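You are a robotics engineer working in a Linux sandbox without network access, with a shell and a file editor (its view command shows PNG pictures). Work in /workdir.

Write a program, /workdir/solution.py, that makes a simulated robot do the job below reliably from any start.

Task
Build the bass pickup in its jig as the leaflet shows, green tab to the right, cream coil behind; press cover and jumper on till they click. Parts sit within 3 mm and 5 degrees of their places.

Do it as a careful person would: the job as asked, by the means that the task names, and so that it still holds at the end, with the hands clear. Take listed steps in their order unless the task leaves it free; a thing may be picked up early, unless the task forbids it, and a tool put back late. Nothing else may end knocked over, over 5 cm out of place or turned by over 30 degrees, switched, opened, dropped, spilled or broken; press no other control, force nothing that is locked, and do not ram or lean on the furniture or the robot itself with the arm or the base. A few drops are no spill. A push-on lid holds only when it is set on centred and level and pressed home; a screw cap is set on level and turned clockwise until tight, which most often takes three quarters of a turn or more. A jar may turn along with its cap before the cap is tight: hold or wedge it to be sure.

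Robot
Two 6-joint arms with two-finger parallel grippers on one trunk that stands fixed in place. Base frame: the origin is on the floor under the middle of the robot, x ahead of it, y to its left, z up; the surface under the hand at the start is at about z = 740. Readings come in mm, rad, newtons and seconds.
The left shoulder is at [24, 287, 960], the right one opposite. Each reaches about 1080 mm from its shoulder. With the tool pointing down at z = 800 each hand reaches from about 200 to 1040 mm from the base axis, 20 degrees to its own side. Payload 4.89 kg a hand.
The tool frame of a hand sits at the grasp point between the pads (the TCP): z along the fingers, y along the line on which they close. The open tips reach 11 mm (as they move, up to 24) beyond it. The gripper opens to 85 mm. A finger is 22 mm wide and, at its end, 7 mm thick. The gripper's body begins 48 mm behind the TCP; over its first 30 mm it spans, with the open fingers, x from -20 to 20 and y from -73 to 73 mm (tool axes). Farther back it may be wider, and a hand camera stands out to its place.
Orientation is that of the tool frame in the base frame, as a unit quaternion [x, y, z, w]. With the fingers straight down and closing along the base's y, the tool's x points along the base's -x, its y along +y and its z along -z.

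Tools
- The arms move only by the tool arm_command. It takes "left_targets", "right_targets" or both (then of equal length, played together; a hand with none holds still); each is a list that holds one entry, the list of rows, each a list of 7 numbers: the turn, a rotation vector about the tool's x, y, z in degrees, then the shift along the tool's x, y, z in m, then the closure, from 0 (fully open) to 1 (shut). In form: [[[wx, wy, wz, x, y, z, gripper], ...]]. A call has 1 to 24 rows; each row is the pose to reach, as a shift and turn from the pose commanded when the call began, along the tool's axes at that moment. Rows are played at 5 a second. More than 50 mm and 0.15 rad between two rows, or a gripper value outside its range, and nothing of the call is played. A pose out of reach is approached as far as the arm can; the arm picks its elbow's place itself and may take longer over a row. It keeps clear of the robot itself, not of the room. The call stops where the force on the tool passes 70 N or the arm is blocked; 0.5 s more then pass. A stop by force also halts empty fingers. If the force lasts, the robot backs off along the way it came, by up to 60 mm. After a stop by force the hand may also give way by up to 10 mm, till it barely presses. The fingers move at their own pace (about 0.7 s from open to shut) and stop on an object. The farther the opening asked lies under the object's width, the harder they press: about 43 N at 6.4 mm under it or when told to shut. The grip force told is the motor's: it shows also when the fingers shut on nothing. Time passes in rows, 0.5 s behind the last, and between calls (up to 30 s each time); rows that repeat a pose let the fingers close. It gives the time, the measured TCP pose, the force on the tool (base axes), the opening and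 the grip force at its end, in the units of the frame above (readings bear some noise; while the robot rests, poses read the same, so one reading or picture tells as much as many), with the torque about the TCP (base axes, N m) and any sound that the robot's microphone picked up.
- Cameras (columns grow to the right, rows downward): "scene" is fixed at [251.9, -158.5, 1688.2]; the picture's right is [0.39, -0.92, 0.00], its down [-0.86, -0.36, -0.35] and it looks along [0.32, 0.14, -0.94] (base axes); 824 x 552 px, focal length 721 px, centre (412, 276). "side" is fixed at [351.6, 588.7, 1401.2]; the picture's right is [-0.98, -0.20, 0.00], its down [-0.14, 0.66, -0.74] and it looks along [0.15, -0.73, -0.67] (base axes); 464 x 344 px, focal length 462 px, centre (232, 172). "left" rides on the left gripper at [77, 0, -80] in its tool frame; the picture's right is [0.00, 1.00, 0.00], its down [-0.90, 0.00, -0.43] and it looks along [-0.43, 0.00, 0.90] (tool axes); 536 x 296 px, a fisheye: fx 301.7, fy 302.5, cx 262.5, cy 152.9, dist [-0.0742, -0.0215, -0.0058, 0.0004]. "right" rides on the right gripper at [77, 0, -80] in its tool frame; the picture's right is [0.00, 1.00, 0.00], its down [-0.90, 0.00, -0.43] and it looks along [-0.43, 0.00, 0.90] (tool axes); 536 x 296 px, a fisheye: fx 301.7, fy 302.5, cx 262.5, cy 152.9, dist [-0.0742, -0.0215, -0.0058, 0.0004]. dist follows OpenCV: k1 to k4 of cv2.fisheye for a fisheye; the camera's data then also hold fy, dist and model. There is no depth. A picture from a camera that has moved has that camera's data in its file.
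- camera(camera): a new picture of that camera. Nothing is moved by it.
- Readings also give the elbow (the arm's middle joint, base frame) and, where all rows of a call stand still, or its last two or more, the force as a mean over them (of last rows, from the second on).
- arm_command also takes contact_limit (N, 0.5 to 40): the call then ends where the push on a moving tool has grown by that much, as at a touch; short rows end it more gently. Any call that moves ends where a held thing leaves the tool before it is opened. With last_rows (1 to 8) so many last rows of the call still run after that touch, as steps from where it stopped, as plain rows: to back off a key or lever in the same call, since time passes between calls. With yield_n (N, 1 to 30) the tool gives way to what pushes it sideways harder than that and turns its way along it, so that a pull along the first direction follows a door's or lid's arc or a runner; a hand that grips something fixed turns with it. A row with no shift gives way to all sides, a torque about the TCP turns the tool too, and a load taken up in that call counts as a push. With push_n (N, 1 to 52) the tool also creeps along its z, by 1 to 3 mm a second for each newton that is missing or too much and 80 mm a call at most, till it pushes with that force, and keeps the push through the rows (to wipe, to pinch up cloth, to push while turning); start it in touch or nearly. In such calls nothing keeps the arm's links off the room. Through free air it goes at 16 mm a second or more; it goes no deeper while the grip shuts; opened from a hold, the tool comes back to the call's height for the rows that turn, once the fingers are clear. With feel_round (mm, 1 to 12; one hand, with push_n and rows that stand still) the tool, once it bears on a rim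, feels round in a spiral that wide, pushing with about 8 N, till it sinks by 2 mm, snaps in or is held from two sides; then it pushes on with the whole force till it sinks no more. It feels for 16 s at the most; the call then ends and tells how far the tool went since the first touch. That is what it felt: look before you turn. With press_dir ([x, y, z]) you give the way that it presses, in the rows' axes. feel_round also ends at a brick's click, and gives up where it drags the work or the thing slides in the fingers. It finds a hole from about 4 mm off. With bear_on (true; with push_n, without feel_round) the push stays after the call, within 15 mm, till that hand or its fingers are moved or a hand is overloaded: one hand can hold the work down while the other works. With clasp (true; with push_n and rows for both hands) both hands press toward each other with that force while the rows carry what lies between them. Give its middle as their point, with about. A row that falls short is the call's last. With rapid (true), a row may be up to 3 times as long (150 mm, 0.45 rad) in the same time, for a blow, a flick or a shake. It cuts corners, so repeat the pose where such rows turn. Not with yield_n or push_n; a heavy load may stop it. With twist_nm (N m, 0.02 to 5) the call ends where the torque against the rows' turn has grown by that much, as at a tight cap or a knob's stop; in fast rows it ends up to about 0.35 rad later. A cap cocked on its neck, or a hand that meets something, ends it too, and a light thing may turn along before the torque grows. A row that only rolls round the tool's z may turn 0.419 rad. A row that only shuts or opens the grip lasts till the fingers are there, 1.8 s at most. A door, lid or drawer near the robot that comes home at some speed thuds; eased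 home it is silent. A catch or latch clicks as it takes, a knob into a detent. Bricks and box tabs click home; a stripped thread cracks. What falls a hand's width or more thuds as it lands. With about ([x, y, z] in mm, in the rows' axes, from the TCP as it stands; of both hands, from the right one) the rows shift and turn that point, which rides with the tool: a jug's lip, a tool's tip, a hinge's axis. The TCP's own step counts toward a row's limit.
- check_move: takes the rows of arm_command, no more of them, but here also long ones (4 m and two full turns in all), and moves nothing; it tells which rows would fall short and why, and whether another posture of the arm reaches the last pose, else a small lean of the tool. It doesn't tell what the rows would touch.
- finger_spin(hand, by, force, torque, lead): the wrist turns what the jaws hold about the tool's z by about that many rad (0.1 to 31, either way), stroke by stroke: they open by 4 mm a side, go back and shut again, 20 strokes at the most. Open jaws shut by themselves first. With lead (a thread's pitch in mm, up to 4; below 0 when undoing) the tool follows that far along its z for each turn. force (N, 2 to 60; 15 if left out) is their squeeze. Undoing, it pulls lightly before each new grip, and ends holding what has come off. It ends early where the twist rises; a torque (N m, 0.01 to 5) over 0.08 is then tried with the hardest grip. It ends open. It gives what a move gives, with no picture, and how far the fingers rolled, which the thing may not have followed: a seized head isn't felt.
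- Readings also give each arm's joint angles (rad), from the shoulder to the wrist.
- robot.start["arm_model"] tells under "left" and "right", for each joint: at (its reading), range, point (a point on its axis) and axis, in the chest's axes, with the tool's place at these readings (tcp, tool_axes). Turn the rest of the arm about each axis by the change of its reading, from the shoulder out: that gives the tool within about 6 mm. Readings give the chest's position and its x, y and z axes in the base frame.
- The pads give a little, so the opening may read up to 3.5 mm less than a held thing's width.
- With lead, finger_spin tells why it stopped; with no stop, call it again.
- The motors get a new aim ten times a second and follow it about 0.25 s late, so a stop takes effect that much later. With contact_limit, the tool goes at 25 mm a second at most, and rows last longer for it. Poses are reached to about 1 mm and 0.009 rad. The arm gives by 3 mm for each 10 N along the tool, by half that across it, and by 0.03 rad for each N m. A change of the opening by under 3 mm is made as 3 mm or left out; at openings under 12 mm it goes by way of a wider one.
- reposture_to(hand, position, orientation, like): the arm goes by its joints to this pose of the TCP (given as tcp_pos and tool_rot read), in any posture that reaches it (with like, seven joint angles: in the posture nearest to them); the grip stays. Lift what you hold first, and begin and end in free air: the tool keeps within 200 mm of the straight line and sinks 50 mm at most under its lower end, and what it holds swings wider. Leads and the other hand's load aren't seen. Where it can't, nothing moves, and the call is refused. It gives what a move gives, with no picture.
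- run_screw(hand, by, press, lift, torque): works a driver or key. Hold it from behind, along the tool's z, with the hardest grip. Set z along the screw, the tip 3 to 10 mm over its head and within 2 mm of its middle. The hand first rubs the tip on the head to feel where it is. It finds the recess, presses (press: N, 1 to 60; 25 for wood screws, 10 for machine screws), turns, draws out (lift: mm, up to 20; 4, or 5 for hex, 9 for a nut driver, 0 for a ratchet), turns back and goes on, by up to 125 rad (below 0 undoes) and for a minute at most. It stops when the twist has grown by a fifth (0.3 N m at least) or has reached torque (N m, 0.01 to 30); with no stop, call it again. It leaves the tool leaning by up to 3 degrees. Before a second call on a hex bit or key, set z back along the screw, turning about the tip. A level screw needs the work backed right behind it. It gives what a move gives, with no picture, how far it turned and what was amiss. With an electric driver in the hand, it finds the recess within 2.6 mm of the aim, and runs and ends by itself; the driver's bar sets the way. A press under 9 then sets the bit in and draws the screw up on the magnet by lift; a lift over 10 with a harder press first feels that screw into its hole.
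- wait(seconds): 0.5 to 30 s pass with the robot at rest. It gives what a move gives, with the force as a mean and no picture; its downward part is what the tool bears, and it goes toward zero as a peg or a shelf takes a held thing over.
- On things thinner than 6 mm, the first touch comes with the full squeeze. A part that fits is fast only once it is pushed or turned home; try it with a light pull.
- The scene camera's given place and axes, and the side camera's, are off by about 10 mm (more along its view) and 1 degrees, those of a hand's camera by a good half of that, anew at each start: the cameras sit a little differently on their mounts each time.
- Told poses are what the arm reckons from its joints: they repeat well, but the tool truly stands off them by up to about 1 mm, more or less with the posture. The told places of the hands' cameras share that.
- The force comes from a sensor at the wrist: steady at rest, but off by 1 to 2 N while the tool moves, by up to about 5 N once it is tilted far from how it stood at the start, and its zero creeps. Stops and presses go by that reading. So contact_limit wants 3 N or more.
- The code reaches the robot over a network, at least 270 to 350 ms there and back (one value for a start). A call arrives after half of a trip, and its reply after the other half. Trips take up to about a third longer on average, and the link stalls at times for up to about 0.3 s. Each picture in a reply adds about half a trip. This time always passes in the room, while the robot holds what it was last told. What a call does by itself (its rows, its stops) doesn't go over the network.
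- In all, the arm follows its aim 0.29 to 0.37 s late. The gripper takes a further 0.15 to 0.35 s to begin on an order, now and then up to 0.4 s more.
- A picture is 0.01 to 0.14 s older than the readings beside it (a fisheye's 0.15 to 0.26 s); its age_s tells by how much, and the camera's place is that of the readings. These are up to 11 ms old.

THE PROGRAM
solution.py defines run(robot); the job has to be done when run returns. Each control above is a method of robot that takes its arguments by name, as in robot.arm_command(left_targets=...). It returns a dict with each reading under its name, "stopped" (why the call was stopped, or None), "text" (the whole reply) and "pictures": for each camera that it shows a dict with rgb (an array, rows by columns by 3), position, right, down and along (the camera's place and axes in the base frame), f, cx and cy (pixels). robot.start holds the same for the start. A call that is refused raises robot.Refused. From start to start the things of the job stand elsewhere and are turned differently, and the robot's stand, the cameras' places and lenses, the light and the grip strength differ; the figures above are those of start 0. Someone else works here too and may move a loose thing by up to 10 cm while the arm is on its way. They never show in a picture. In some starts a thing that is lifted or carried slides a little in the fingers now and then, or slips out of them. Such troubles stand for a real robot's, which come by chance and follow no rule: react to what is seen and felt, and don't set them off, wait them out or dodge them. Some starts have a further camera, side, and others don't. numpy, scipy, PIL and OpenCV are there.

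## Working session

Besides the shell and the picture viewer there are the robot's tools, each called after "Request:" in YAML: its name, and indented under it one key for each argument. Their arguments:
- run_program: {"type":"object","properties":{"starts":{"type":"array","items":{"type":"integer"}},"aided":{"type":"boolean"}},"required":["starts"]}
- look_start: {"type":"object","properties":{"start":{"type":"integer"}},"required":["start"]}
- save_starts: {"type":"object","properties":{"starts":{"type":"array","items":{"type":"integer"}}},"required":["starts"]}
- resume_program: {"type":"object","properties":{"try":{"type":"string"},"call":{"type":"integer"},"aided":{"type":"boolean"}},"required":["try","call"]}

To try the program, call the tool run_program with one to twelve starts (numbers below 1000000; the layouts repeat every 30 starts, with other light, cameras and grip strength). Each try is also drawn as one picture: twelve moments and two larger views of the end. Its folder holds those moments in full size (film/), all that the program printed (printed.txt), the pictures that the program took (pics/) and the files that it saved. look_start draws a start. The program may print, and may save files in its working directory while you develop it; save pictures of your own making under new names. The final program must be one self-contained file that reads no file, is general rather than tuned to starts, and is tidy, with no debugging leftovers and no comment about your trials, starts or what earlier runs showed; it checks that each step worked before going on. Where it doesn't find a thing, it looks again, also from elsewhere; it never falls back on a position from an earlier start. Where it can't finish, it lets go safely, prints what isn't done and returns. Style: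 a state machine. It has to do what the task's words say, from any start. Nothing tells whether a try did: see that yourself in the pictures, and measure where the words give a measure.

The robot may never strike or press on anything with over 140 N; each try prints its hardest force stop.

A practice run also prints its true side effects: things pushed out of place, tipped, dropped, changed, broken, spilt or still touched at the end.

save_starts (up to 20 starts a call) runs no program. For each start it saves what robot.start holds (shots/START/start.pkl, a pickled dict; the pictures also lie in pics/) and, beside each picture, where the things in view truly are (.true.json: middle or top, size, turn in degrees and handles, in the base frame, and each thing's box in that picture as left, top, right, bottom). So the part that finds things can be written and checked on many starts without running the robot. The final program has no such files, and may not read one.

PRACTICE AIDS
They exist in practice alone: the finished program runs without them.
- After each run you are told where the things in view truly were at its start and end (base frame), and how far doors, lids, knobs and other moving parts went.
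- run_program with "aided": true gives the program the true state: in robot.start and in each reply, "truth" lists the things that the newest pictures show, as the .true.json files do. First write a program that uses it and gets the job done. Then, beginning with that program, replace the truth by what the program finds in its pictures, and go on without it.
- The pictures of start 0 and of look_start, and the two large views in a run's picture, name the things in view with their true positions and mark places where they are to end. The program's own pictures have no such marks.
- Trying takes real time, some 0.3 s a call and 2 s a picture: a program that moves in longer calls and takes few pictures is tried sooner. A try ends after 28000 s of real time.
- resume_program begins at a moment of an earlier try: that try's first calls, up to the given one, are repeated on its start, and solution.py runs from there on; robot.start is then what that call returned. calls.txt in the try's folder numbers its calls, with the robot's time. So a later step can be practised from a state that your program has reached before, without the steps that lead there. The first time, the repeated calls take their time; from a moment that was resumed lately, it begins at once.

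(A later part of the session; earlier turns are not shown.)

View /workdir/runs/052_start1047/film.png

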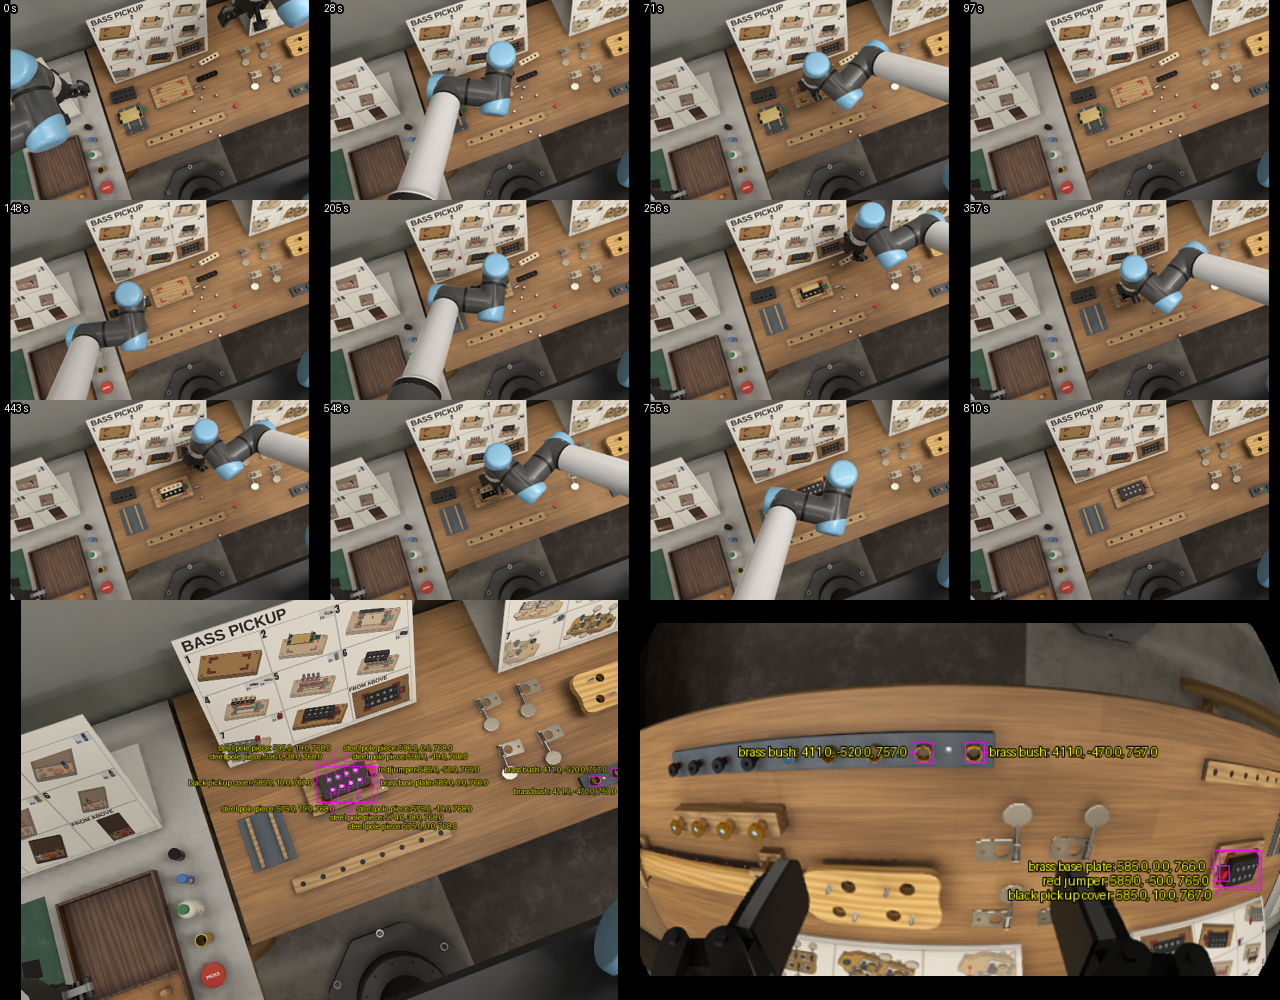

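Request:
run_program:
  starts: [1048,1049,1050,1051,1052,1053,1054,1055,1056,1057,1058,1059]

```text
start 1048: the program ran to its end; ended at 1017 s after 484 calls; force stops 0; side effects: none; picture: runs/053_start1048/film.png
truly, at the start (base frame, mm): brass base plate middle [528.0, -71.0, 752.0], turned 92.0 degrees; bar magnet middle [536.0, 144.0, 753.0], turned -88.0 degrees; cream wound coil middle [709.0, -264.0, 746.0], turned -92.0 degrees; black wound coil middle [610.0, -224.0, 746.0], turned -87.0 degrees; steel pole piece middle [425.0, -78.0, 751.0], turned -171.0 degrees; steel pole piece middle [556.0, 26.0, 751.0], turned 122.0 degrees; steel pole piece middle [584.0, -15.0, 751.0], turned -37.0 degrees; steel pole piece middle [648.0, -214.0, 751.0], turned -107.0 degrees; steel pole piece middle [482.0, -231.0, 751.0], turned 64.0 degrees; steel pole piece middle [638.0, 191.0, 755.0], turned -169.0 degrees; steel pole piece middle [424.0, 162.0, 751.0], turned 123.0 degrees; steel pole piece middle [555.0, -288.0, 751.0], turned -26.0 degrees; black pickup cover middle [695.0, 141.0, 750.0], turned -83.0 degrees; red jumper middle [711.0, 34.0, 746.0], turned 66.0 degrees; white polish bottle middle [499.0, 323.0, 788.0], turned -90.0 degrees; blue wax stick middle [557.0, 317.0, 771.0], turned -90.0 degrees
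truly, at the end (base frame, mm): brass base plate middle [635.0, -50.0, 766.0], turned -90.0 degrees; bar magnet middle [636.0, -40.0, 759.0], turned -90.0 degrees; cream wound coil middle [647.0, -40.0, 768.0], turned -90.0 degrees; black wound coil middle [624.0, -40.0, 768.0], turned -90.0 degrees; steel pole piece middle [624.0, -31.0, 768.0], turned 147.0 degrees; steel pole piece middle [647.0, -49.0, 768.0], turned -30.0 degrees; steel pole piece middle [646.0, -12.0, 768.0], turned -57.0 degrees; steel pole piece middle [624.0, -50.0, 768.0], turned -111.0 degrees; steel pole piece middle [625.0, -69.0, 768.0], turned 58.0 degrees; steel pole piece middle [647.0, -68.0, 768.0], turned -147.0 degrees; steel pole piece middle [647.0, -31.0, 768.0], turned 145.0 degrees; steel pole piece middle [624.0, -12.0, 768.0], turned -32.0 degrees; black pickup cover middle [635.0, -40.0, 767.0], turned -90.0 degrees; red jumper middle [635.0, -100.0, 765.0], turned 90.0 degrees; walnut care case middle [447.0, 474.0, 764.0], turned -90.0 degrees; brass bush middle [461.0, -520.0, 757.0], turned -90.0 degrees
Setback: the bar magnet does not go onto its seat
Setback: the bar magnet does not go home
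Setback: the right hand did not get where it was sent (stopped in row 4 (right hand): the held thing left the tool; the commanded pose is now the measured one)
The pickup is built.

start 1049: the program ran to its end; ended at 867 s after 414 calls; force stops 0; side effects: none; picture: runs/053_start1049/film.png
truly, at the start (base frame, mm): brass base plate middle [555.0, 348.0, 760.0], turned 91.0 degrees; bar magnet middle [486.0, 295.0, 753.0], turned -97.0 degrees; cream wound coil middle [623.0, -110.0, 746.0], turned -98.0 degrees; black wound coil middle [472.0, -65.0, 746.0], turned -121.0 degrees; steel pole piece middle [569.0, 222.0, 751.0], turned -131.0 degrees; steel pole piece middle [553.0, -78.0, 751.0], turned 104.0 degrees; steel pole piece middle [486.0, 89.0, 751.0], turned -144.0 degrees; steel pole piece middle [447.0, 76.0, 751.0], turned 107.0 degrees; steel pole piece middle [391.0, 182.0, 751.0], turned 87.0 degrees; steel pole piece middle [504.0, -164.0, 751.0], turned -154.0 degrees; steel pole piece middle [664.0, 106.0, 751.0], turned -161.0 degrees; steel pole piece middle [443.0, 196.0, 751.0], turned 155.0 degrees; black pickup cover middle [644.0, 272.0, 750.0], turned -91.0 degrees; red jumper middle [553.0, -3.0, 746.0], turned 129.0 degrees; white polish bottle middle [449.0, 473.0, 788.0], turned -90.0 degrees; blue wax stick middle [507.0, 467.0, 771.0], turned -90.0 degrees
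truly, at the end (base frame, mm): brass base plate middle [585.0, 100.0, 766.0], turned -90.0 degrees; bar magnet middle [585.0, 110.0, 759.0], turned -90.0 degrees; cream wound coil middle [596.0, 110.0, 768.0], turned -90.0 degrees; black wound coil middle [575.0, 110.0, 768.0], turned -90.0 degrees; steel pole piece middle [575.0, 81.0, 768.0], turned -123.0 degrees; steel pole piece middle [575.0, 138.0, 768.0], turned 90.0 degrees; steel pole piece middle [596.0, 82.0, 768.0], turned -121.0 degrees; steel pole piece middle [596.0, 119.0, 768.0], turned 143.0 degrees; steel pole piece middle [575.0, 100.0, 768.0], turned 92.0 degrees; steel pole piece middle [575.0, 119.0, 768.0], turned -177.0 degrees; steel pole piece middle [596.0, 100.0, 768.0], turned -152.0 degrees; steel pole piece middle [596.0, 138.0, 768.0], turned -179.0 degrees; black pickup cover middle [585.0, 110.0, 767.0], turned -90.0 degrees; red jumper middle [585.0, 50.0, 765.0], turned 90.0 degrees; white polish bottle middle [449.0, 473.0, 788.0], turned -90.0 degrees; brass slide middle [387.0, 467.0, 769.0], turned -90.0 degrees
Setback: the black coil is not between the fingers
The pickup is built.

start 1050: the program ran to its end; ended at 785 s after 386 calls; force stops 0; side effects: none; picture: runs/053_start1050/film.png
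truly, at the start (base frame, mm): brass base plate middle [445.0, 66.0, 761.0], turned -78.0 degrees; bar magnet middle [555.0, 143.0, 753.0], turned -83.0 degrees; cream wound coil middle [683.0, -227.0, 746.0], turned -74.0 degrees; black wound coil middle [630.0, -262.0, 746.0], turned -91.0 degrees; steel pole piece middle [482.0, 210.0, 751.0], turned -105.0 degrees; steel pole piece middle [577.0, -32.0, 751.0], turned -65.0 degrees; steel pole piece middle [582.0, -176.0, 751.0], turned -26.0 degrees; steel pole piece middle [661.0, -158.0, 751.0], turned -37.0 degrees; steel pole piece middle [582.0, -207.0, 751.0], turned 164.0 degrees; steel pole piece middle [540.0, 56.0, 751.0], turned -15.0 degrees; steel pole piece middle [621.0, -157.0, 751.0], turned 82.0 degrees; steel pole piece middle [544.0, -37.0, 751.0], turned 163.0 degrees; black pickup cover middle [675.0, 107.0, 750.0], turned -110.0 degrees; red jumper middle [559.0, -277.0, 746.0], turned -102.0 degrees; tuner plate middle [561.0, -388.0, 746.0], turned -94.0 degrees; blue wax stick middle [557.0, 317.0, 771.0], turned -90.0 degrees
truly, at the end (base frame, mm): brass base plate middle [635.0, -50.0, 766.0], turned -90.0 degrees; bar magnet middle [635.0, -40.0, 759.0], turned 90.0 degrees; cream wound coil middle [646.0, -40.0, 768.0], turned -90.0 degrees; black wound coil middle [624.0, -41.0, 768.0], turned -90.0 degrees; steel pole piece middle [646.0, -50.0, 768.0], turned -90.0 degrees; steel pole piece middle [624.0, -69.0, 768.0], turned -147.0 degrees; steel pole piece middle [624.0, -50.0, 768.0], turned -32.0 degrees; steel pole piece middle [624.0, -31.0, 768.0], turned -66.0 degrees; steel pole piece middle [624.0, -12.0, 768.0], turned -28.0 degrees; steel pole piece middle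 [646.0, -68.0, 768.0], turned 16.0 degrees; steel pole piece middle [646.0, -12.0, 768.0], turned 58.0 degrees; steel pole piece middle [646.0, -31.0, 768.0], turned 128.0 degrees; black pickup cover middle [635.0, -40.0, 767.0], turned -90.0 degrees; red jumper middle [635.0, -100.0, 765.0], turned 90.0 degrees; brass bush middle [461.0, -520.0, 757.0], turned -90.0 degrees; walnut care case middle [447.0, 474.0, 764.0], turned -90.0 degrees
The pickup is built.

start 1051: the program ran to its end; ended at 1411 s after 714 calls; force stops 0; side effects: none; picture: runs/053_start1051/film.png
truly, at the start (base frame, mm): brass base plate middle [431.0, 208.0, 758.0], turned 96.0 degrees; bar magnet middle [562.0, 196.0, 753.0], turned -84.0 degrees; cream wound coil middle [696.0, -120.0, 746.0], turned -104.0 degrees; black wound coil middle [569.0, -163.0, 746.0], turned -89.0 degrees; steel pole piece middle [592.0, 111.0, 751.0], turned -59.0 degrees; steel pole piece middle [553.0, 18.0, 751.0], turned 69.0 degrees; steel pole piece middle [545.0, -91.0, 751.0], turned -2.0 degrees; steel pole piece middle [534.0, 50.0, 751.0], turned 169.0 degrees; steel pole piece middle [520.0, -9.0, 751.0], turned 94.0 degrees; steel pole piece middle [525.0, 122.0, 751.0], turned 150.0 degrees; steel pole piece middle [658.0, -274.0, 751.0], turned 89.0 degrees; steel pole piece middle [423.0, 75.0, 751.0], turned 25.0 degrees; black pickup cover middle [773.0, 282.0, 750.0], turned 173.0 degrees; red jumper middle [642.0, -144.0, 746.0], turned -89.0 degrees; black paste jar middle [611.0, 373.0, 761.0], turned -90.0 degrees; blue wax stick middle [557.0, 367.0, 771.0], turned -90.0 degrees
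truly, at the end (base frame, mm): brass base plate middle [635.0, 0.0, 766.0], turned -90.0 degrees; bar magnet middle [636.0, 10.0, 759.0], turned -90.0 degrees; cream wound coil middle [647.0, 9.0, 768.0], turned -90.0 degrees; black wound coil middle [624.0, 10.0, 768.0], turned -90.0 degrees; steel pole piece middle [624.0, 38.0, 768.0], turned -61.0 degrees; steel pole piece middle [647.0, 0.0, 768.0], turned -18.0 degrees; steel pole piece middle [625.0, -19.0, 768.0], turned -21.0 degrees; steel pole piece middle [646.0, 19.0, 768.0], turned -153.0 degrees; steel pole piece middle [647.0, 38.0, 768.0], turned 57.0 degrees; steel pole piece middle [624.0, 0.0, 768.0], turned -15.0 degrees; steel pole piece middle [647.0, -19.0, 768.0], turned -179.0 degrees; steel pole piece middle [624.0, 19.0, 768.0], turned 62.0 degrees; black pickup cover middle [635.0, 10.0, 767.0], turned 90.0 degrees; red jumper middle [535.0, -90.0, 746.0], turned -90.0 degrees; walnut care case middle [447.0, 524.0, 764.0], turned -90.0 degrees; brass bush middle [461.0, -520.0, 757.0], turned -90.0 degrees
Setback: the left hand did not get where it was sent (stopped in row 5 (left hand): the held thing left the tool; the commanded pose is now the measured one)
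Setback: the right hand did not get where it was sent (stopped in row 5 (right hand): the held thing left the tool; the commanded pose is now the measured one)
Setback: the left hand did not get where it was sent (stopped in row 5 (left hand): the held thing left the tool; the commanded pose is now the measured one)
Setback: no pole piece is in view
Setback: the pole piece is not at its place
Setback: the lying pole piece is not at its place
Setback: there is no room to grip the pole piece
Setback: the lying pole piece is not at its place
Setback: the lying pole piece is not at its place
Setback: the left hand did not get where it was sent (out of reach)
Setback: the left hand did not get where it was sent (out of reach)
Setback: the left hand did not get where it was sent (out of reach)
Setback: the left hand did not get where it was sent (out of reach)
Setback: the left hand did not get where it was sent (out of reach)
Setback: the left hand did not get where it was sent (out of reach)
Setback: the left hand did not get where it was sent (out of reach)
Setback: the left hand did not get where it was sent (out of reach)
Setback: the left hand did not get where it was sent (out of reach)
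Setback: the left hand did not get where it was sent (out of reach)
Not done: jumper

start 1052: the program ran to its end; ended at 758 s after 382 calls; force stops 0; side effects: none; picture: runs/053_start1052/film.png
truly, at the start (base frame, mm): brass base plate middle [542.0, 291.0, 761.0], turned -94.0 degrees; bar magnet middle [491.0, 246.0, 753.0], turned -90.0 degrees; cream wound coil middle [634.0, -118.0, 746.0], turned -77.0 degrees; black wound coil middle [531.0, -93.0, 746.0], turned -109.0 degrees; steel pole piece middle [376.0, 46.0, 751.0], turned 29.0 degrees; steel pole piece middle [373.0, 172.0, 751.0], turned 50.0 degrees; steel pole piece middle [670.0, 22.0, 751.0], turned 172.0 degrees; steel pole piece middle [661.0, 54.0, 751.0], turned 28.0 degrees; steel pole piece middle [558.0, -169.0, 751.0], turned 91.0 degrees; steel pole piece middle [459.0, -19.0, 751.0], turned -119.0 degrees; steel pole piece middle [578.0, -74.0, 751.0], turned 60.0 degrees; steel pole piece middle [550.0, 152.0, 751.0], turned -155.0 degrees; black pickup cover middle [642.0, 214.0, 750.0], turned -97.0 degrees; red jumper middle [655.0, -45.0, 746.0], turned -83.0 degrees; blue wax stick middle [507.0, 417.0, 771.0], turned -90.0 degrees; white polish bottle middle [449.0, 423.0, 788.0], turned -90.0 degrees
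truly, at the end (base frame, mm): brass base plate middle [585.0, 50.0, 766.0], turned -90.0 degrees; bar magnet middle [585.0, 60.0, 759.0], turned -90.0 degrees; cream wound coil middle [596.0, 60.0, 768.0], turned -90.0 degrees; black wound coil middle [574.0, 60.0, 768.0], turned -90.0 degrees; steel pole piece middle [596.0, 88.0, 768.0], turned -119.0 degrees; steel pole piece middle [596.0, 50.0, 768.0], turned 57.0 degrees; steel pole piece middle [596.0, 32.0, 768.0], turned -145.0 degrees; steel pole piece middle [596.0, 69.0, 768.0], turned 30.0 degrees; steel pole piece middle [574.0, 69.0, 768.0], turned 78.0 degrees; steel pole piece middle [574.0, 51.0, 768.0], turned -119.0 degrees; steel pole piece middle [574.0, 88.0, 768.0], turned 45.0 degrees; steel pole piece middle [574.0, 32.0, 768.0], turned -146.0 degrees; black pickup cover middle [585.0, 60.0, 767.0], turned -90.0 degrees; red jumper middle [585.0, 0.0, 765.0], turned 90.0 degrees; white polish bottle middle [449.0, 423.0, 788.0], turned -90.0 degrees; brass bush middle [411.0, -520.0, 757.0], turned -90.0 degrees
The pickup is built.

start 1053: the program ran to its end; ended at 837 s after 413 calls; force stops 0; side effects: none; picture: runs/053_start1053/film.png
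truly, at the start (base frame, mm): brass base plate middle [608.0, 141.0, 763.0], turned -90.0 degrees; bar magnet middle [550.0, 150.0, 753.0], turned -98.0 degrees; cream wound coil middle [687.0, -246.0, 746.0], turned -93.0 degrees; black wound coil middle [614.0, -213.0, 746.0], turned -80.0 degrees; steel pole piece middle [490.0, -305.0, 751.0], turned -143.0 degrees; steel pole piece middle [670.0, -177.0, 751.0], turned 35.0 degrees; steel pole piece middle [533.0, -36.0, 751.0], turned 8.0 degrees; steel pole piece middle [551.0, -264.0, 751.0], turned -16.0 degrees; steel pole piece middle [562.0, -68.0, 751.0], turned -120.0 degrees; steel pole piece middle [518.0, 218.0, 751.0], turned 62.0 degrees; steel pole piece middle [423.0, -201.0, 751.0], turned 179.0 degrees; steel pole piece middle [490.0, 169.0, 751.0], turned -152.0 degrees; black pickup cover middle [805.0, 177.0, 750.0], turned -73.0 degrees; red jumper middle [551.0, -3.0, 746.0], turned 140.0 degrees; blue wax stick middle [557.0, 317.0, 771.0], turned -90.0 degrees; white polish bottle middle [499.0, 323.0, 788.0], turned -90.0 degrees
truly, at the end (base frame, mm): brass base plate middle [635.0, -50.0, 766.0], turned -90.0 degrees; bar magnet middle [635.0, -40.0, 759.0], turned -90.0 degrees; cream wound coil middle [646.0, -40.0, 768.0], turned -90.0 degrees; black wound coil middle [624.0, -40.0, 768.0], turned -90.0 degrees; steel pole piece middle [624.0, -49.0, 768.0], turned -153.0 degrees; steel pole piece middle [624.0, -68.0, 768.0], turned 32.0 degrees; steel pole piece middle [646.0, -11.0, 768.0], turned -37.0 degrees; steel pole piece middle [624.0, -31.0, 768.0], turned -16.0 degrees; steel pole piece middle [646.0, -30.0, 768.0], turned -135.0 degrees; steel pole piece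 middle [646.0, -49.0, 768.0], turned 84.0 degrees; steel pole piece middle [624.0, -11.0, 768.0], turned 161.0 degrees; steel pole piece middle [646.0, -68.0, 768.0], turned 40.0 degrees; black pickup cover middle [635.0, -40.0, 767.0], turned -90.0 degrees; red jumper middle [635.0, -100.0, 765.0], turned -90.0 degrees; walnut care case middle [447.0, 474.0, 764.0], turned -90.0 degrees; brass bush middle [461.0, -520.0, 757.0], turned -90.0 degrees
Setback: the fingers met something on their way to the cover
The pickup is built.

start 1054: the program ran to its end; ended at 886 s after 427 calls; force stops 0; side effects: none; picture: runs/053_start1054/film.png
truly, at the start (base frame, mm): brass base plate middle [507.0, 31.0, 759.0], turned -83.0 degrees; bar magnet middle [553.0, 249.0, 753.0], turned -100.0 degrees; cream wound coil middle [681.0, -97.0, 746.0], turned 103.0 degrees; black wound coil middle [574.0, -146.0, 746.0], turned -91.0 degrees; steel pole piece middle [539.0, 174.0, 751.0], turned -125.0 degrees; steel pole piece middle [528.0, -158.0, 751.0], turned 106.0 degrees; steel pole piece middle [702.0, 312.0, 751.0], turned 122.0 degrees; steel pole piece middle [410.0, -75.0, 751.0], turned 176.0 degrees; steel pole piece middle [618.0, -34.0, 751.0], turned -130.0 degrees; steel pole piece middle [571.0, 171.0, 751.0], turned -155.0 degrees; steel pole piece middle [724.0, 84.0, 751.0], turned 109.0 degrees; steel pole piece middle [597.0, -73.0, 751.0], turned -39.0 degrees; black pickup cover middle [703.0, 240.0, 750.0], turned -91.0 degrees; red jumper middle [510.0, -76.0, 746.0], turned -33.0 degrees; blue wax stick middle [557.0, 417.0, 771.0], turned -90.0 degrees; black paste jar middle [611.0, 423.0, 761.0], turned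 -90.0 degrees
truly, at the end (base frame, mm): brass base plate middle [635.0, 50.0, 766.0], turned -90.0 degrees; bar magnet middle [635.0, 59.0, 759.0], turned -91.0 degrees; cream wound coil middle [646.0, 60.0, 768.0], turned 90.0 degrees; black wound coil middle [624.0, 60.0, 768.0], turned -90.0 degrees; steel pole piece middle [645.0, 50.0, 768.0], turned -122.0 degrees; steel pole piece middle [625.0, 69.0, 768.0], turned 90.0 degrees; steel pole piece middle [645.0, 31.0, 768.0], turned 120.0 degrees; steel pole piece middle [624.0, 88.0, 768.0], turned -28.0 degrees; steel pole piece middle [624.0, 50.0, 768.0], turned -117.0 degrees; steel pole piece middle [646.0, 69.0, 768.0], turned -119.0 degrees; steel pole piece middle [646.0, 88.0, 768.0], turned 120.0 degrees; steel pole piece middle [624.0, 31.0, 768.0], turned -63.0 degrees; black pickup cover middle [635.0, 60.0, 767.0], turned -90.0 degrees; red jumper middle [635.0, 0.0, 765.0], turned 90.0 degrees; brass slide middle [437.0, 417.0, 769.0], turned -90.0 degrees; amber oil bottle middle [301.0, 417.0, 779.0], turned -90.0 degrees
Setback: the lying jumper is not at its place
The pickup is built.

start 1055: the program ran to its end; ended at 778 s after 377 calls; force stops 0; side effects: none; picture: runs/053_start1055/film.png
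truly, at the start (base frame, mm): brass base plate middle [734.0, 221.0, 752.0], turned -75.0 degrees; bar magnet middle [628.0, 245.0, 753.0], turned -99.0 degrees; cream wound coil middle [738.0, -142.0, 746.0], turned -82.0 degrees; black wound coil middle [611.0, -158.0, 746.0], turned -102.0 degrees; steel pole piece middle [600.0, -65.0, 751.0], turned -71.0 degrees; steel pole piece middle [614.0, 155.0, 751.0], turned -132.0 degrees; steel pole piece middle [759.0, 26.0, 751.0], turned -54.0 degrees; steel pole piece middle [492.0, 204.0, 751.0], turned 135.0 degrees; steel pole piece middle [758.0, -25.0, 751.0], turned 63.0 degrees; steel pole piece middle [662.0, -99.0, 751.0], turned -63.0 degrees; steel pole piece middle [569.0, 74.0, 751.0], turned 74.0 degrees; steel pole piece middle [568.0, 140.0, 751.0], turned 72.0 degrees; black pickup cover middle [503.0, 305.0, 750.0], turned 93.0 degrees; red jumper middle [484.0, 170.0, 746.0], turned -135.0 degrees; white polish bottle middle [549.0, 423.0, 788.0], turned -90.0 degrees; blue wax stick middle [607.0, 417.0, 771.0], turned -90.0 degrees
truly, at the end (base frame, mm): brass base plate middle [685.0, 50.0, 766.0], turned -90.0 degrees; bar magnet middle [685.0, 60.0, 759.0], turned 90.0 degrees; cream wound coil middle [696.0, 60.0, 768.0], turned -90.0 degrees; black wound coil middle [675.0, 59.0, 768.0], turned -90.0 degrees; steel pole piece middle [675.0, 69.0, 768.0], turned -92.0 degrees; steel pole piece middle [696.0, 88.0, 768.0], turned -121.0 degrees; steel pole piece middle [696.0, 69.0, 768.0], turned -30.0 degrees; steel pole piece middle [674.0, 31.0, 768.0], turned 151.0 degrees; steel pole piece middle [675.0, 50.0, 768.0], turned 52.0 degrees; steel pole piece middle [675.0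, 88.0, 768.0], turned -86.0 degrees; steel pole piece middle [696.0, 31.0, 768.0], turned 91.0 degrees; steel pole piece middle [696.0, 50.0, 768.0], turned 90.0 degrees; black pickup cover middle [685.0, 60.0, 767.0], turned 90.0 degrees; red jumper middle [685.0, 0.0, 765.0], turned -90.0 degrees; red pick tin middle [419.0, 423.0, 753.0], turned -90.0 degrees; brass slide middle [487.0, 417.0, 769.0], turned -90.0 degrees
The pickup is built.

start 1056: the program ran to its end; ended at 791 s after 391 calls; force stops 0; side effects: none; picture: runs/053_start1056/film.png
truly, at the start (base frame, mm): brass base plate middle [560.0, 191.0, 763.0], turned -85.0 degrees; bar magnet middle [499.0, 196.0, 753.0], turned -86.0 degrees; cream wound coil middle [659.0, -102.0, 746.0], turned 72.0 degrees; black wound coil middle [566.0, -183.0, 746.0], turned 141.0 degrees; steel pole piece middle [597.0, -124.0, 751.0], turned -165.0 degrees; steel pole piece middle [669.0, 56.0, 751.0], turned 31.0 degrees; steel pole piece middle [501.0, 68.0, 751.0], turned 19.0 degrees; steel pole piece middle [544.0, -258.0, 751.0], turned 24.0 degrees; steel pole piece middle [447.0, 123.0, 751.0], turned 59.0 degrees; steel pole piece middle [470.0, -146.0, 751.0], turned -36.0 degrees; steel pole piece middle [416.0, 235.0, 751.0], turned 46.0 degrees; steel pole piece middle [376.0, 111.0, 751.0], turned -40.0 degrees; black pickup cover middle [650.0, 208.0, 750.0], turned -90.0 degrees; red jumper middle [391.0, -108.0, 746.0], turned 160.0 degrees; black paste jar middle [561.0, 373.0, 761.0], turned -90.0 degrees; blue wax stick middle [507.0, 367.0, 771.0], turned -90.0 degrees
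truly, at the end (base frame, mm): brass base plate middle [585.0, 0.0, 766.0], turned -90.0 degrees; bar magnet middle [585.0, 10.0, 759.0], turned 90.0 degrees; cream wound coil middle [596.0, 10.0, 768.0], turned -90.0 degrees; black wound coil middle [574.0, 10.0, 768.0], turned 90.0 degrees; steel pole piece middle [575.0, 0.0, 768.0], turned -180.0 degrees; steel pole piece middle [596.0, 20.0, 768.0], turned 51.0 degrees; steel pole piece middle [596.0, 1.0, 768.0], turned 60.0 degrees; steel pole piece middle [574.0, 19.0, 768.0], turned -148.0 degrees; steel pole piece middle [596.0, -18.0, 768.0], turned 71.0 degrees; steel pole piece middle [574.0, 38.0, 768.0], turned -60.0 degrees; steel pole piece middle [575.0, -18.0, 768.0], turned 60.0 degrees; steel pole piece middle [596.0, 39.0, 768.0], turned 179.0 degrees; black pickup cover middle [585.0, 10.0, 767.0], turned -90.0 degrees; red jumper middle [585.0, -50.0, 765.0], turned 90.0 degrees; brass bush middle [411.0, -520.0, 757.0], turned -90.0 degrees; brass bush middle [411.0, -470.0, 757.0], turned -90.0 degrees
The pickup is built.

start 1057: the program ran to its end; ended at 990 s after 484 calls; force stops 0; side effects: none; picture: runs/053_start1057/film.png
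truly, at the start (base frame, mm): brass base plate middle [557.0, 138.0, 763.0], turned -90.0 degrees; bar magnet middle [506.0, 145.0, 753.0], turned -87.0 degrees; cream wound coil middle [634.0, -264.0, 746.0], turned 71.0 degrees; black wound coil middle [500.0, -213.0, 746.0], turned -58.0 degrees; steel pole piece middle [743.0, 217.0, 751.0], turned -173.0 degrees; steel pole piece middle [400.0, -265.0, 751.0], turned -96.0 degrees; steel pole piece middle [490.0, -26.0, 751.0], turned 45.0 degrees; steel pole piece middle [458.0, 37.0, 751.0], turned 148.0 degrees; steel pole piece middle [624.0, 67.0, 751.0], turned 167.0 degrees; steel pole piece middle [508.0, -124.0, 751.0], turned 25.0 degrees; steel pole piece middle [376.0, -157.0, 751.0], turned -19.0 degrees; steel pole piece middle [499.0, -298.0, 751.0], turned -127.0 degrees; black pickup cover middle [652.0, 144.0, 750.0], turned -89.0 degrees; red jumper middle [483.0, 73.0, 746.0], turned 170.0 degrees; blue wax stick middle [507.0, 317.0, 771.0], turned -90.0 degrees; white polish bottle middle [449.0, 323.0, 788.0], turned -90.0 degrees
truly, at the end (base frame, mm): brass base plate middle [585.0, -50.0, 766.0], turned -90.0 degrees; bar magnet middle [585.0, -40.0, 759.0], turned -90.0 degrees; cream wound coil middle [596.0, -41.0, 768.0], turned 90.0 degrees; black wound coil middle [574.0, -40.0, 768.0], turned -90.0 degrees; steel pole piece middle [596.0, -69.0, 768.0], turned -3.0 degrees; steel pole piece middle [574.0, -12.0, 768.0], turned -88.0 degrees; steel pole piece middle [575.0, -49.0, 768.0], turned 16.0 degrees; steel pole piece middle [596.0, -31.0, 768.0], turned 151.0 degrees; steel pole piece middle [596.0, -50.0, 768.0], turned -1.0 degrees; steel pole piece middle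 [596.0, -12.0, 768.0], turned -1.0 degrees; steel pole piece middle [574.0, -68.0, 768.0], turned -27.0 degrees; steel pole piece middle [575.0, -31.0, 768.0], turned -117.0 degrees; black pickup cover middle [585.0, -40.0, 767.0], turned -90.0 degrees; red jumper middle [585.0, -100.0, 765.0], turned 90.0 degrees; brass bush middle [411.0, -520.0, 757.0], turned -90.0 degrees; walnut care case middle [397.0, 474.0, 764.0], turned -90.0 degrees
The pickup is built.

start 1058: the program ran to its end; ended at 753 s after 375 calls; force stops 0; side effects: none; picture: runs/053_start1058/film.png
truly, at the start (base frame, mm): brass base plate middle [478.0, 143.0, 759.0], turned -179.0 degrees; bar magnet middle [504.0, 249.0, 753.0], turned -85.0 degrees; cream wound coil middle [635.0, -81.0, 746.0], turned 120.0 degrees; black wound coil middle [535.0, -124.0, 746.0], turned -79.0 degrees; steel pole piece middle [659.0, 114.0, 751.0], turned 89.0 degrees; steel pole piece middle [482.0, -52.0, 751.0], turned -171.0 degrees; steel pole piece middle [481.0, 62.0, 751.0], turned 113.0 degrees; steel pole piece middle [431.0, 296.0, 751.0], turned -106.0 degrees; steel pole piece middle [446.0, 202.0, 751.0], turned 103.0 degrees; steel pole piece middle [515.0, 95.0, 751.0], turned 42.0 degrees; steel pole piece middle [515.0, -34.0, 751.0], turned -131.0 degrees; steel pole piece middle [450.0, -136.0, 751.0], turned 64.0 degrees; black pickup cover middle [643.0, 246.0, 750.0], turned -93.0 degrees; red jumper middle [545.0, -53.0, 746.0], turned 92.0 degrees; blue wax stick middle [507.0, 417.0, 771.0], turned -90.0 degrees; white polish bottle middle [449.0, 423.0, 788.0], turned -90.0 degrees
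truly, at the end (base frame, mm): brass base plate middle [585.0, 50.0, 766.0], turned -90.0 degrees; bar magnet middle [585.0, 60.0, 759.0], turned -90.0 degrees; cream wound coil middle [596.0, 61.0, 768.0], turned 90.0 degrees; black wound coil middle [575.0, 60.0, 768.0], turned -90.0 degrees; steel pole piece middle [596.0, 70.0, 768.0], turned 103.0 degrees; steel pole piece middle [575.0, 69.0, 768.0], turned 148.0 degrees; steel pole piece middle [596.0, 32.0, 768.0], turned 150.0 degrees; steel pole piece middle [596.0, 89.0, 768.0], turned -108.0 degrees; steel pole piece middle [575.0, 32.0, 768.0], turned 122.0 degrees; steel pole piece middle [596.0, 51.0, 768.0], turned 39.0 degrees; steel pole piece middle [574.0, 50.0, 768.0], turned -154.0 degrees; steel pole piece middle [575.0, 88.0, 768.0], turned 56.0 degrees; black pickup cover middle [585.0, 60.0, 767.0], turned -90.0 degrees; red jumper middle [585.0, 0.0, 765.0], turned -90.0 degrees; white polish bottle middle [449.0, 423.0, 788.0], turned -90.0 degrees; brass slide middle [387.0, 417.0, 769.0], turned -90.0 degrees
The pickup is built.

start 1059: the program ran to its end; ended at 865 s after 389 calls; force stops 0; side effects: none; picture: runs/053_start1059/film.png
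truly, at the start (base frame, mm): brass base plate middle [557.0, 138.0, 763.0], turned -90.0 degrees; bar magnet middle [488.0, 150.0, 753.0], turned -94.0 degrees; cream wound coil middle [652.0, -273.0, 746.0], turned 116.0 degrees; black wound coil middle [557.0, -196.0, 746.0], turned -88.0 degrees; steel pole piece middle [483.0, -97.0, 751.0], turned -111.0 degrees; steel pole piece middle [380.0, -12.0, 751.0], turned -121.0 degrees; steel pole piece middle [692.0, 205.0, 751.0], turned 121.0 degrees; steel pole piece middle [508.0, -54.0, 751.0], turned -166.0 degrees; steel pole piece middle [409.0, 187.0, 751.0], turned 151.0 degrees; steel pole piece middle [380.0, -87.0, 751.0], turned 161.0 degrees; steel pole piece middle [487.0, 59.0, 751.0], turned 144.0 degrees; steel pole piece middle [621.0, -162.0, 751.0], turned -8.0 degrees; black pickup cover middle [645.0, 127.0, 750.0], turned -97.0 degrees; red jumper middle [518.0, -195.0, 746.0], turned 176.0 degrees; black paste jar middle [561.0, 323.0, 761.0], turned -90.0 degrees; blue wax stick middle [507.0, 317.0, 771.0], turned -90.0 degrees
truly, at the end (base frame, mm): brass base plate middle [585.0, -50.0, 766.0], turned -90.0 degrees; bar magnet middle [585.0, -41.0, 759.0], turned 90.0 degrees; cream wound coil middle [596.0, -40.0, 768.0], turned 90.0 degrees; black wound coil middle [574.0, -40.0, 768.0], turned -90.0 degrees; steel pole piece middle [574.0, -69.0, 768.0], turned -154.0 degrees; steel pole piece middle [574.0, -31.0, 768.0], turned -150.0 degrees; steel pole piece middle [596.0, -69.0, 768.0], turned 119.0 degrees; steel pole piece middle [596.0, -12.0, 768.0], turned -23.0 degrees; steel pole piece middle [596.0, -31.0, 768.0], turned -11.0 degrees; steel pole piece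 middle [574.0, -12.0, 768.0], turned -59.0 degrees; steel pole piece middle [596.0, -50.0, 768.0], turned -177.0 degrees; steel pole piece middle [574.0, -50.0, 768.0], turned 149.0 degrees; black pickup cover middle [585.0, -40.0, 767.0], turned -90.0 degrees; red jumper middle [585.0, -100.0, 765.0], turned 90.0 degrees; brass bush middle [411.0, -520.0, 757.0], turned -90.0 degrees; brass bush middle [411.0, -570.0, 757.0], turned -90.0 degrees
The pickup is built.
```

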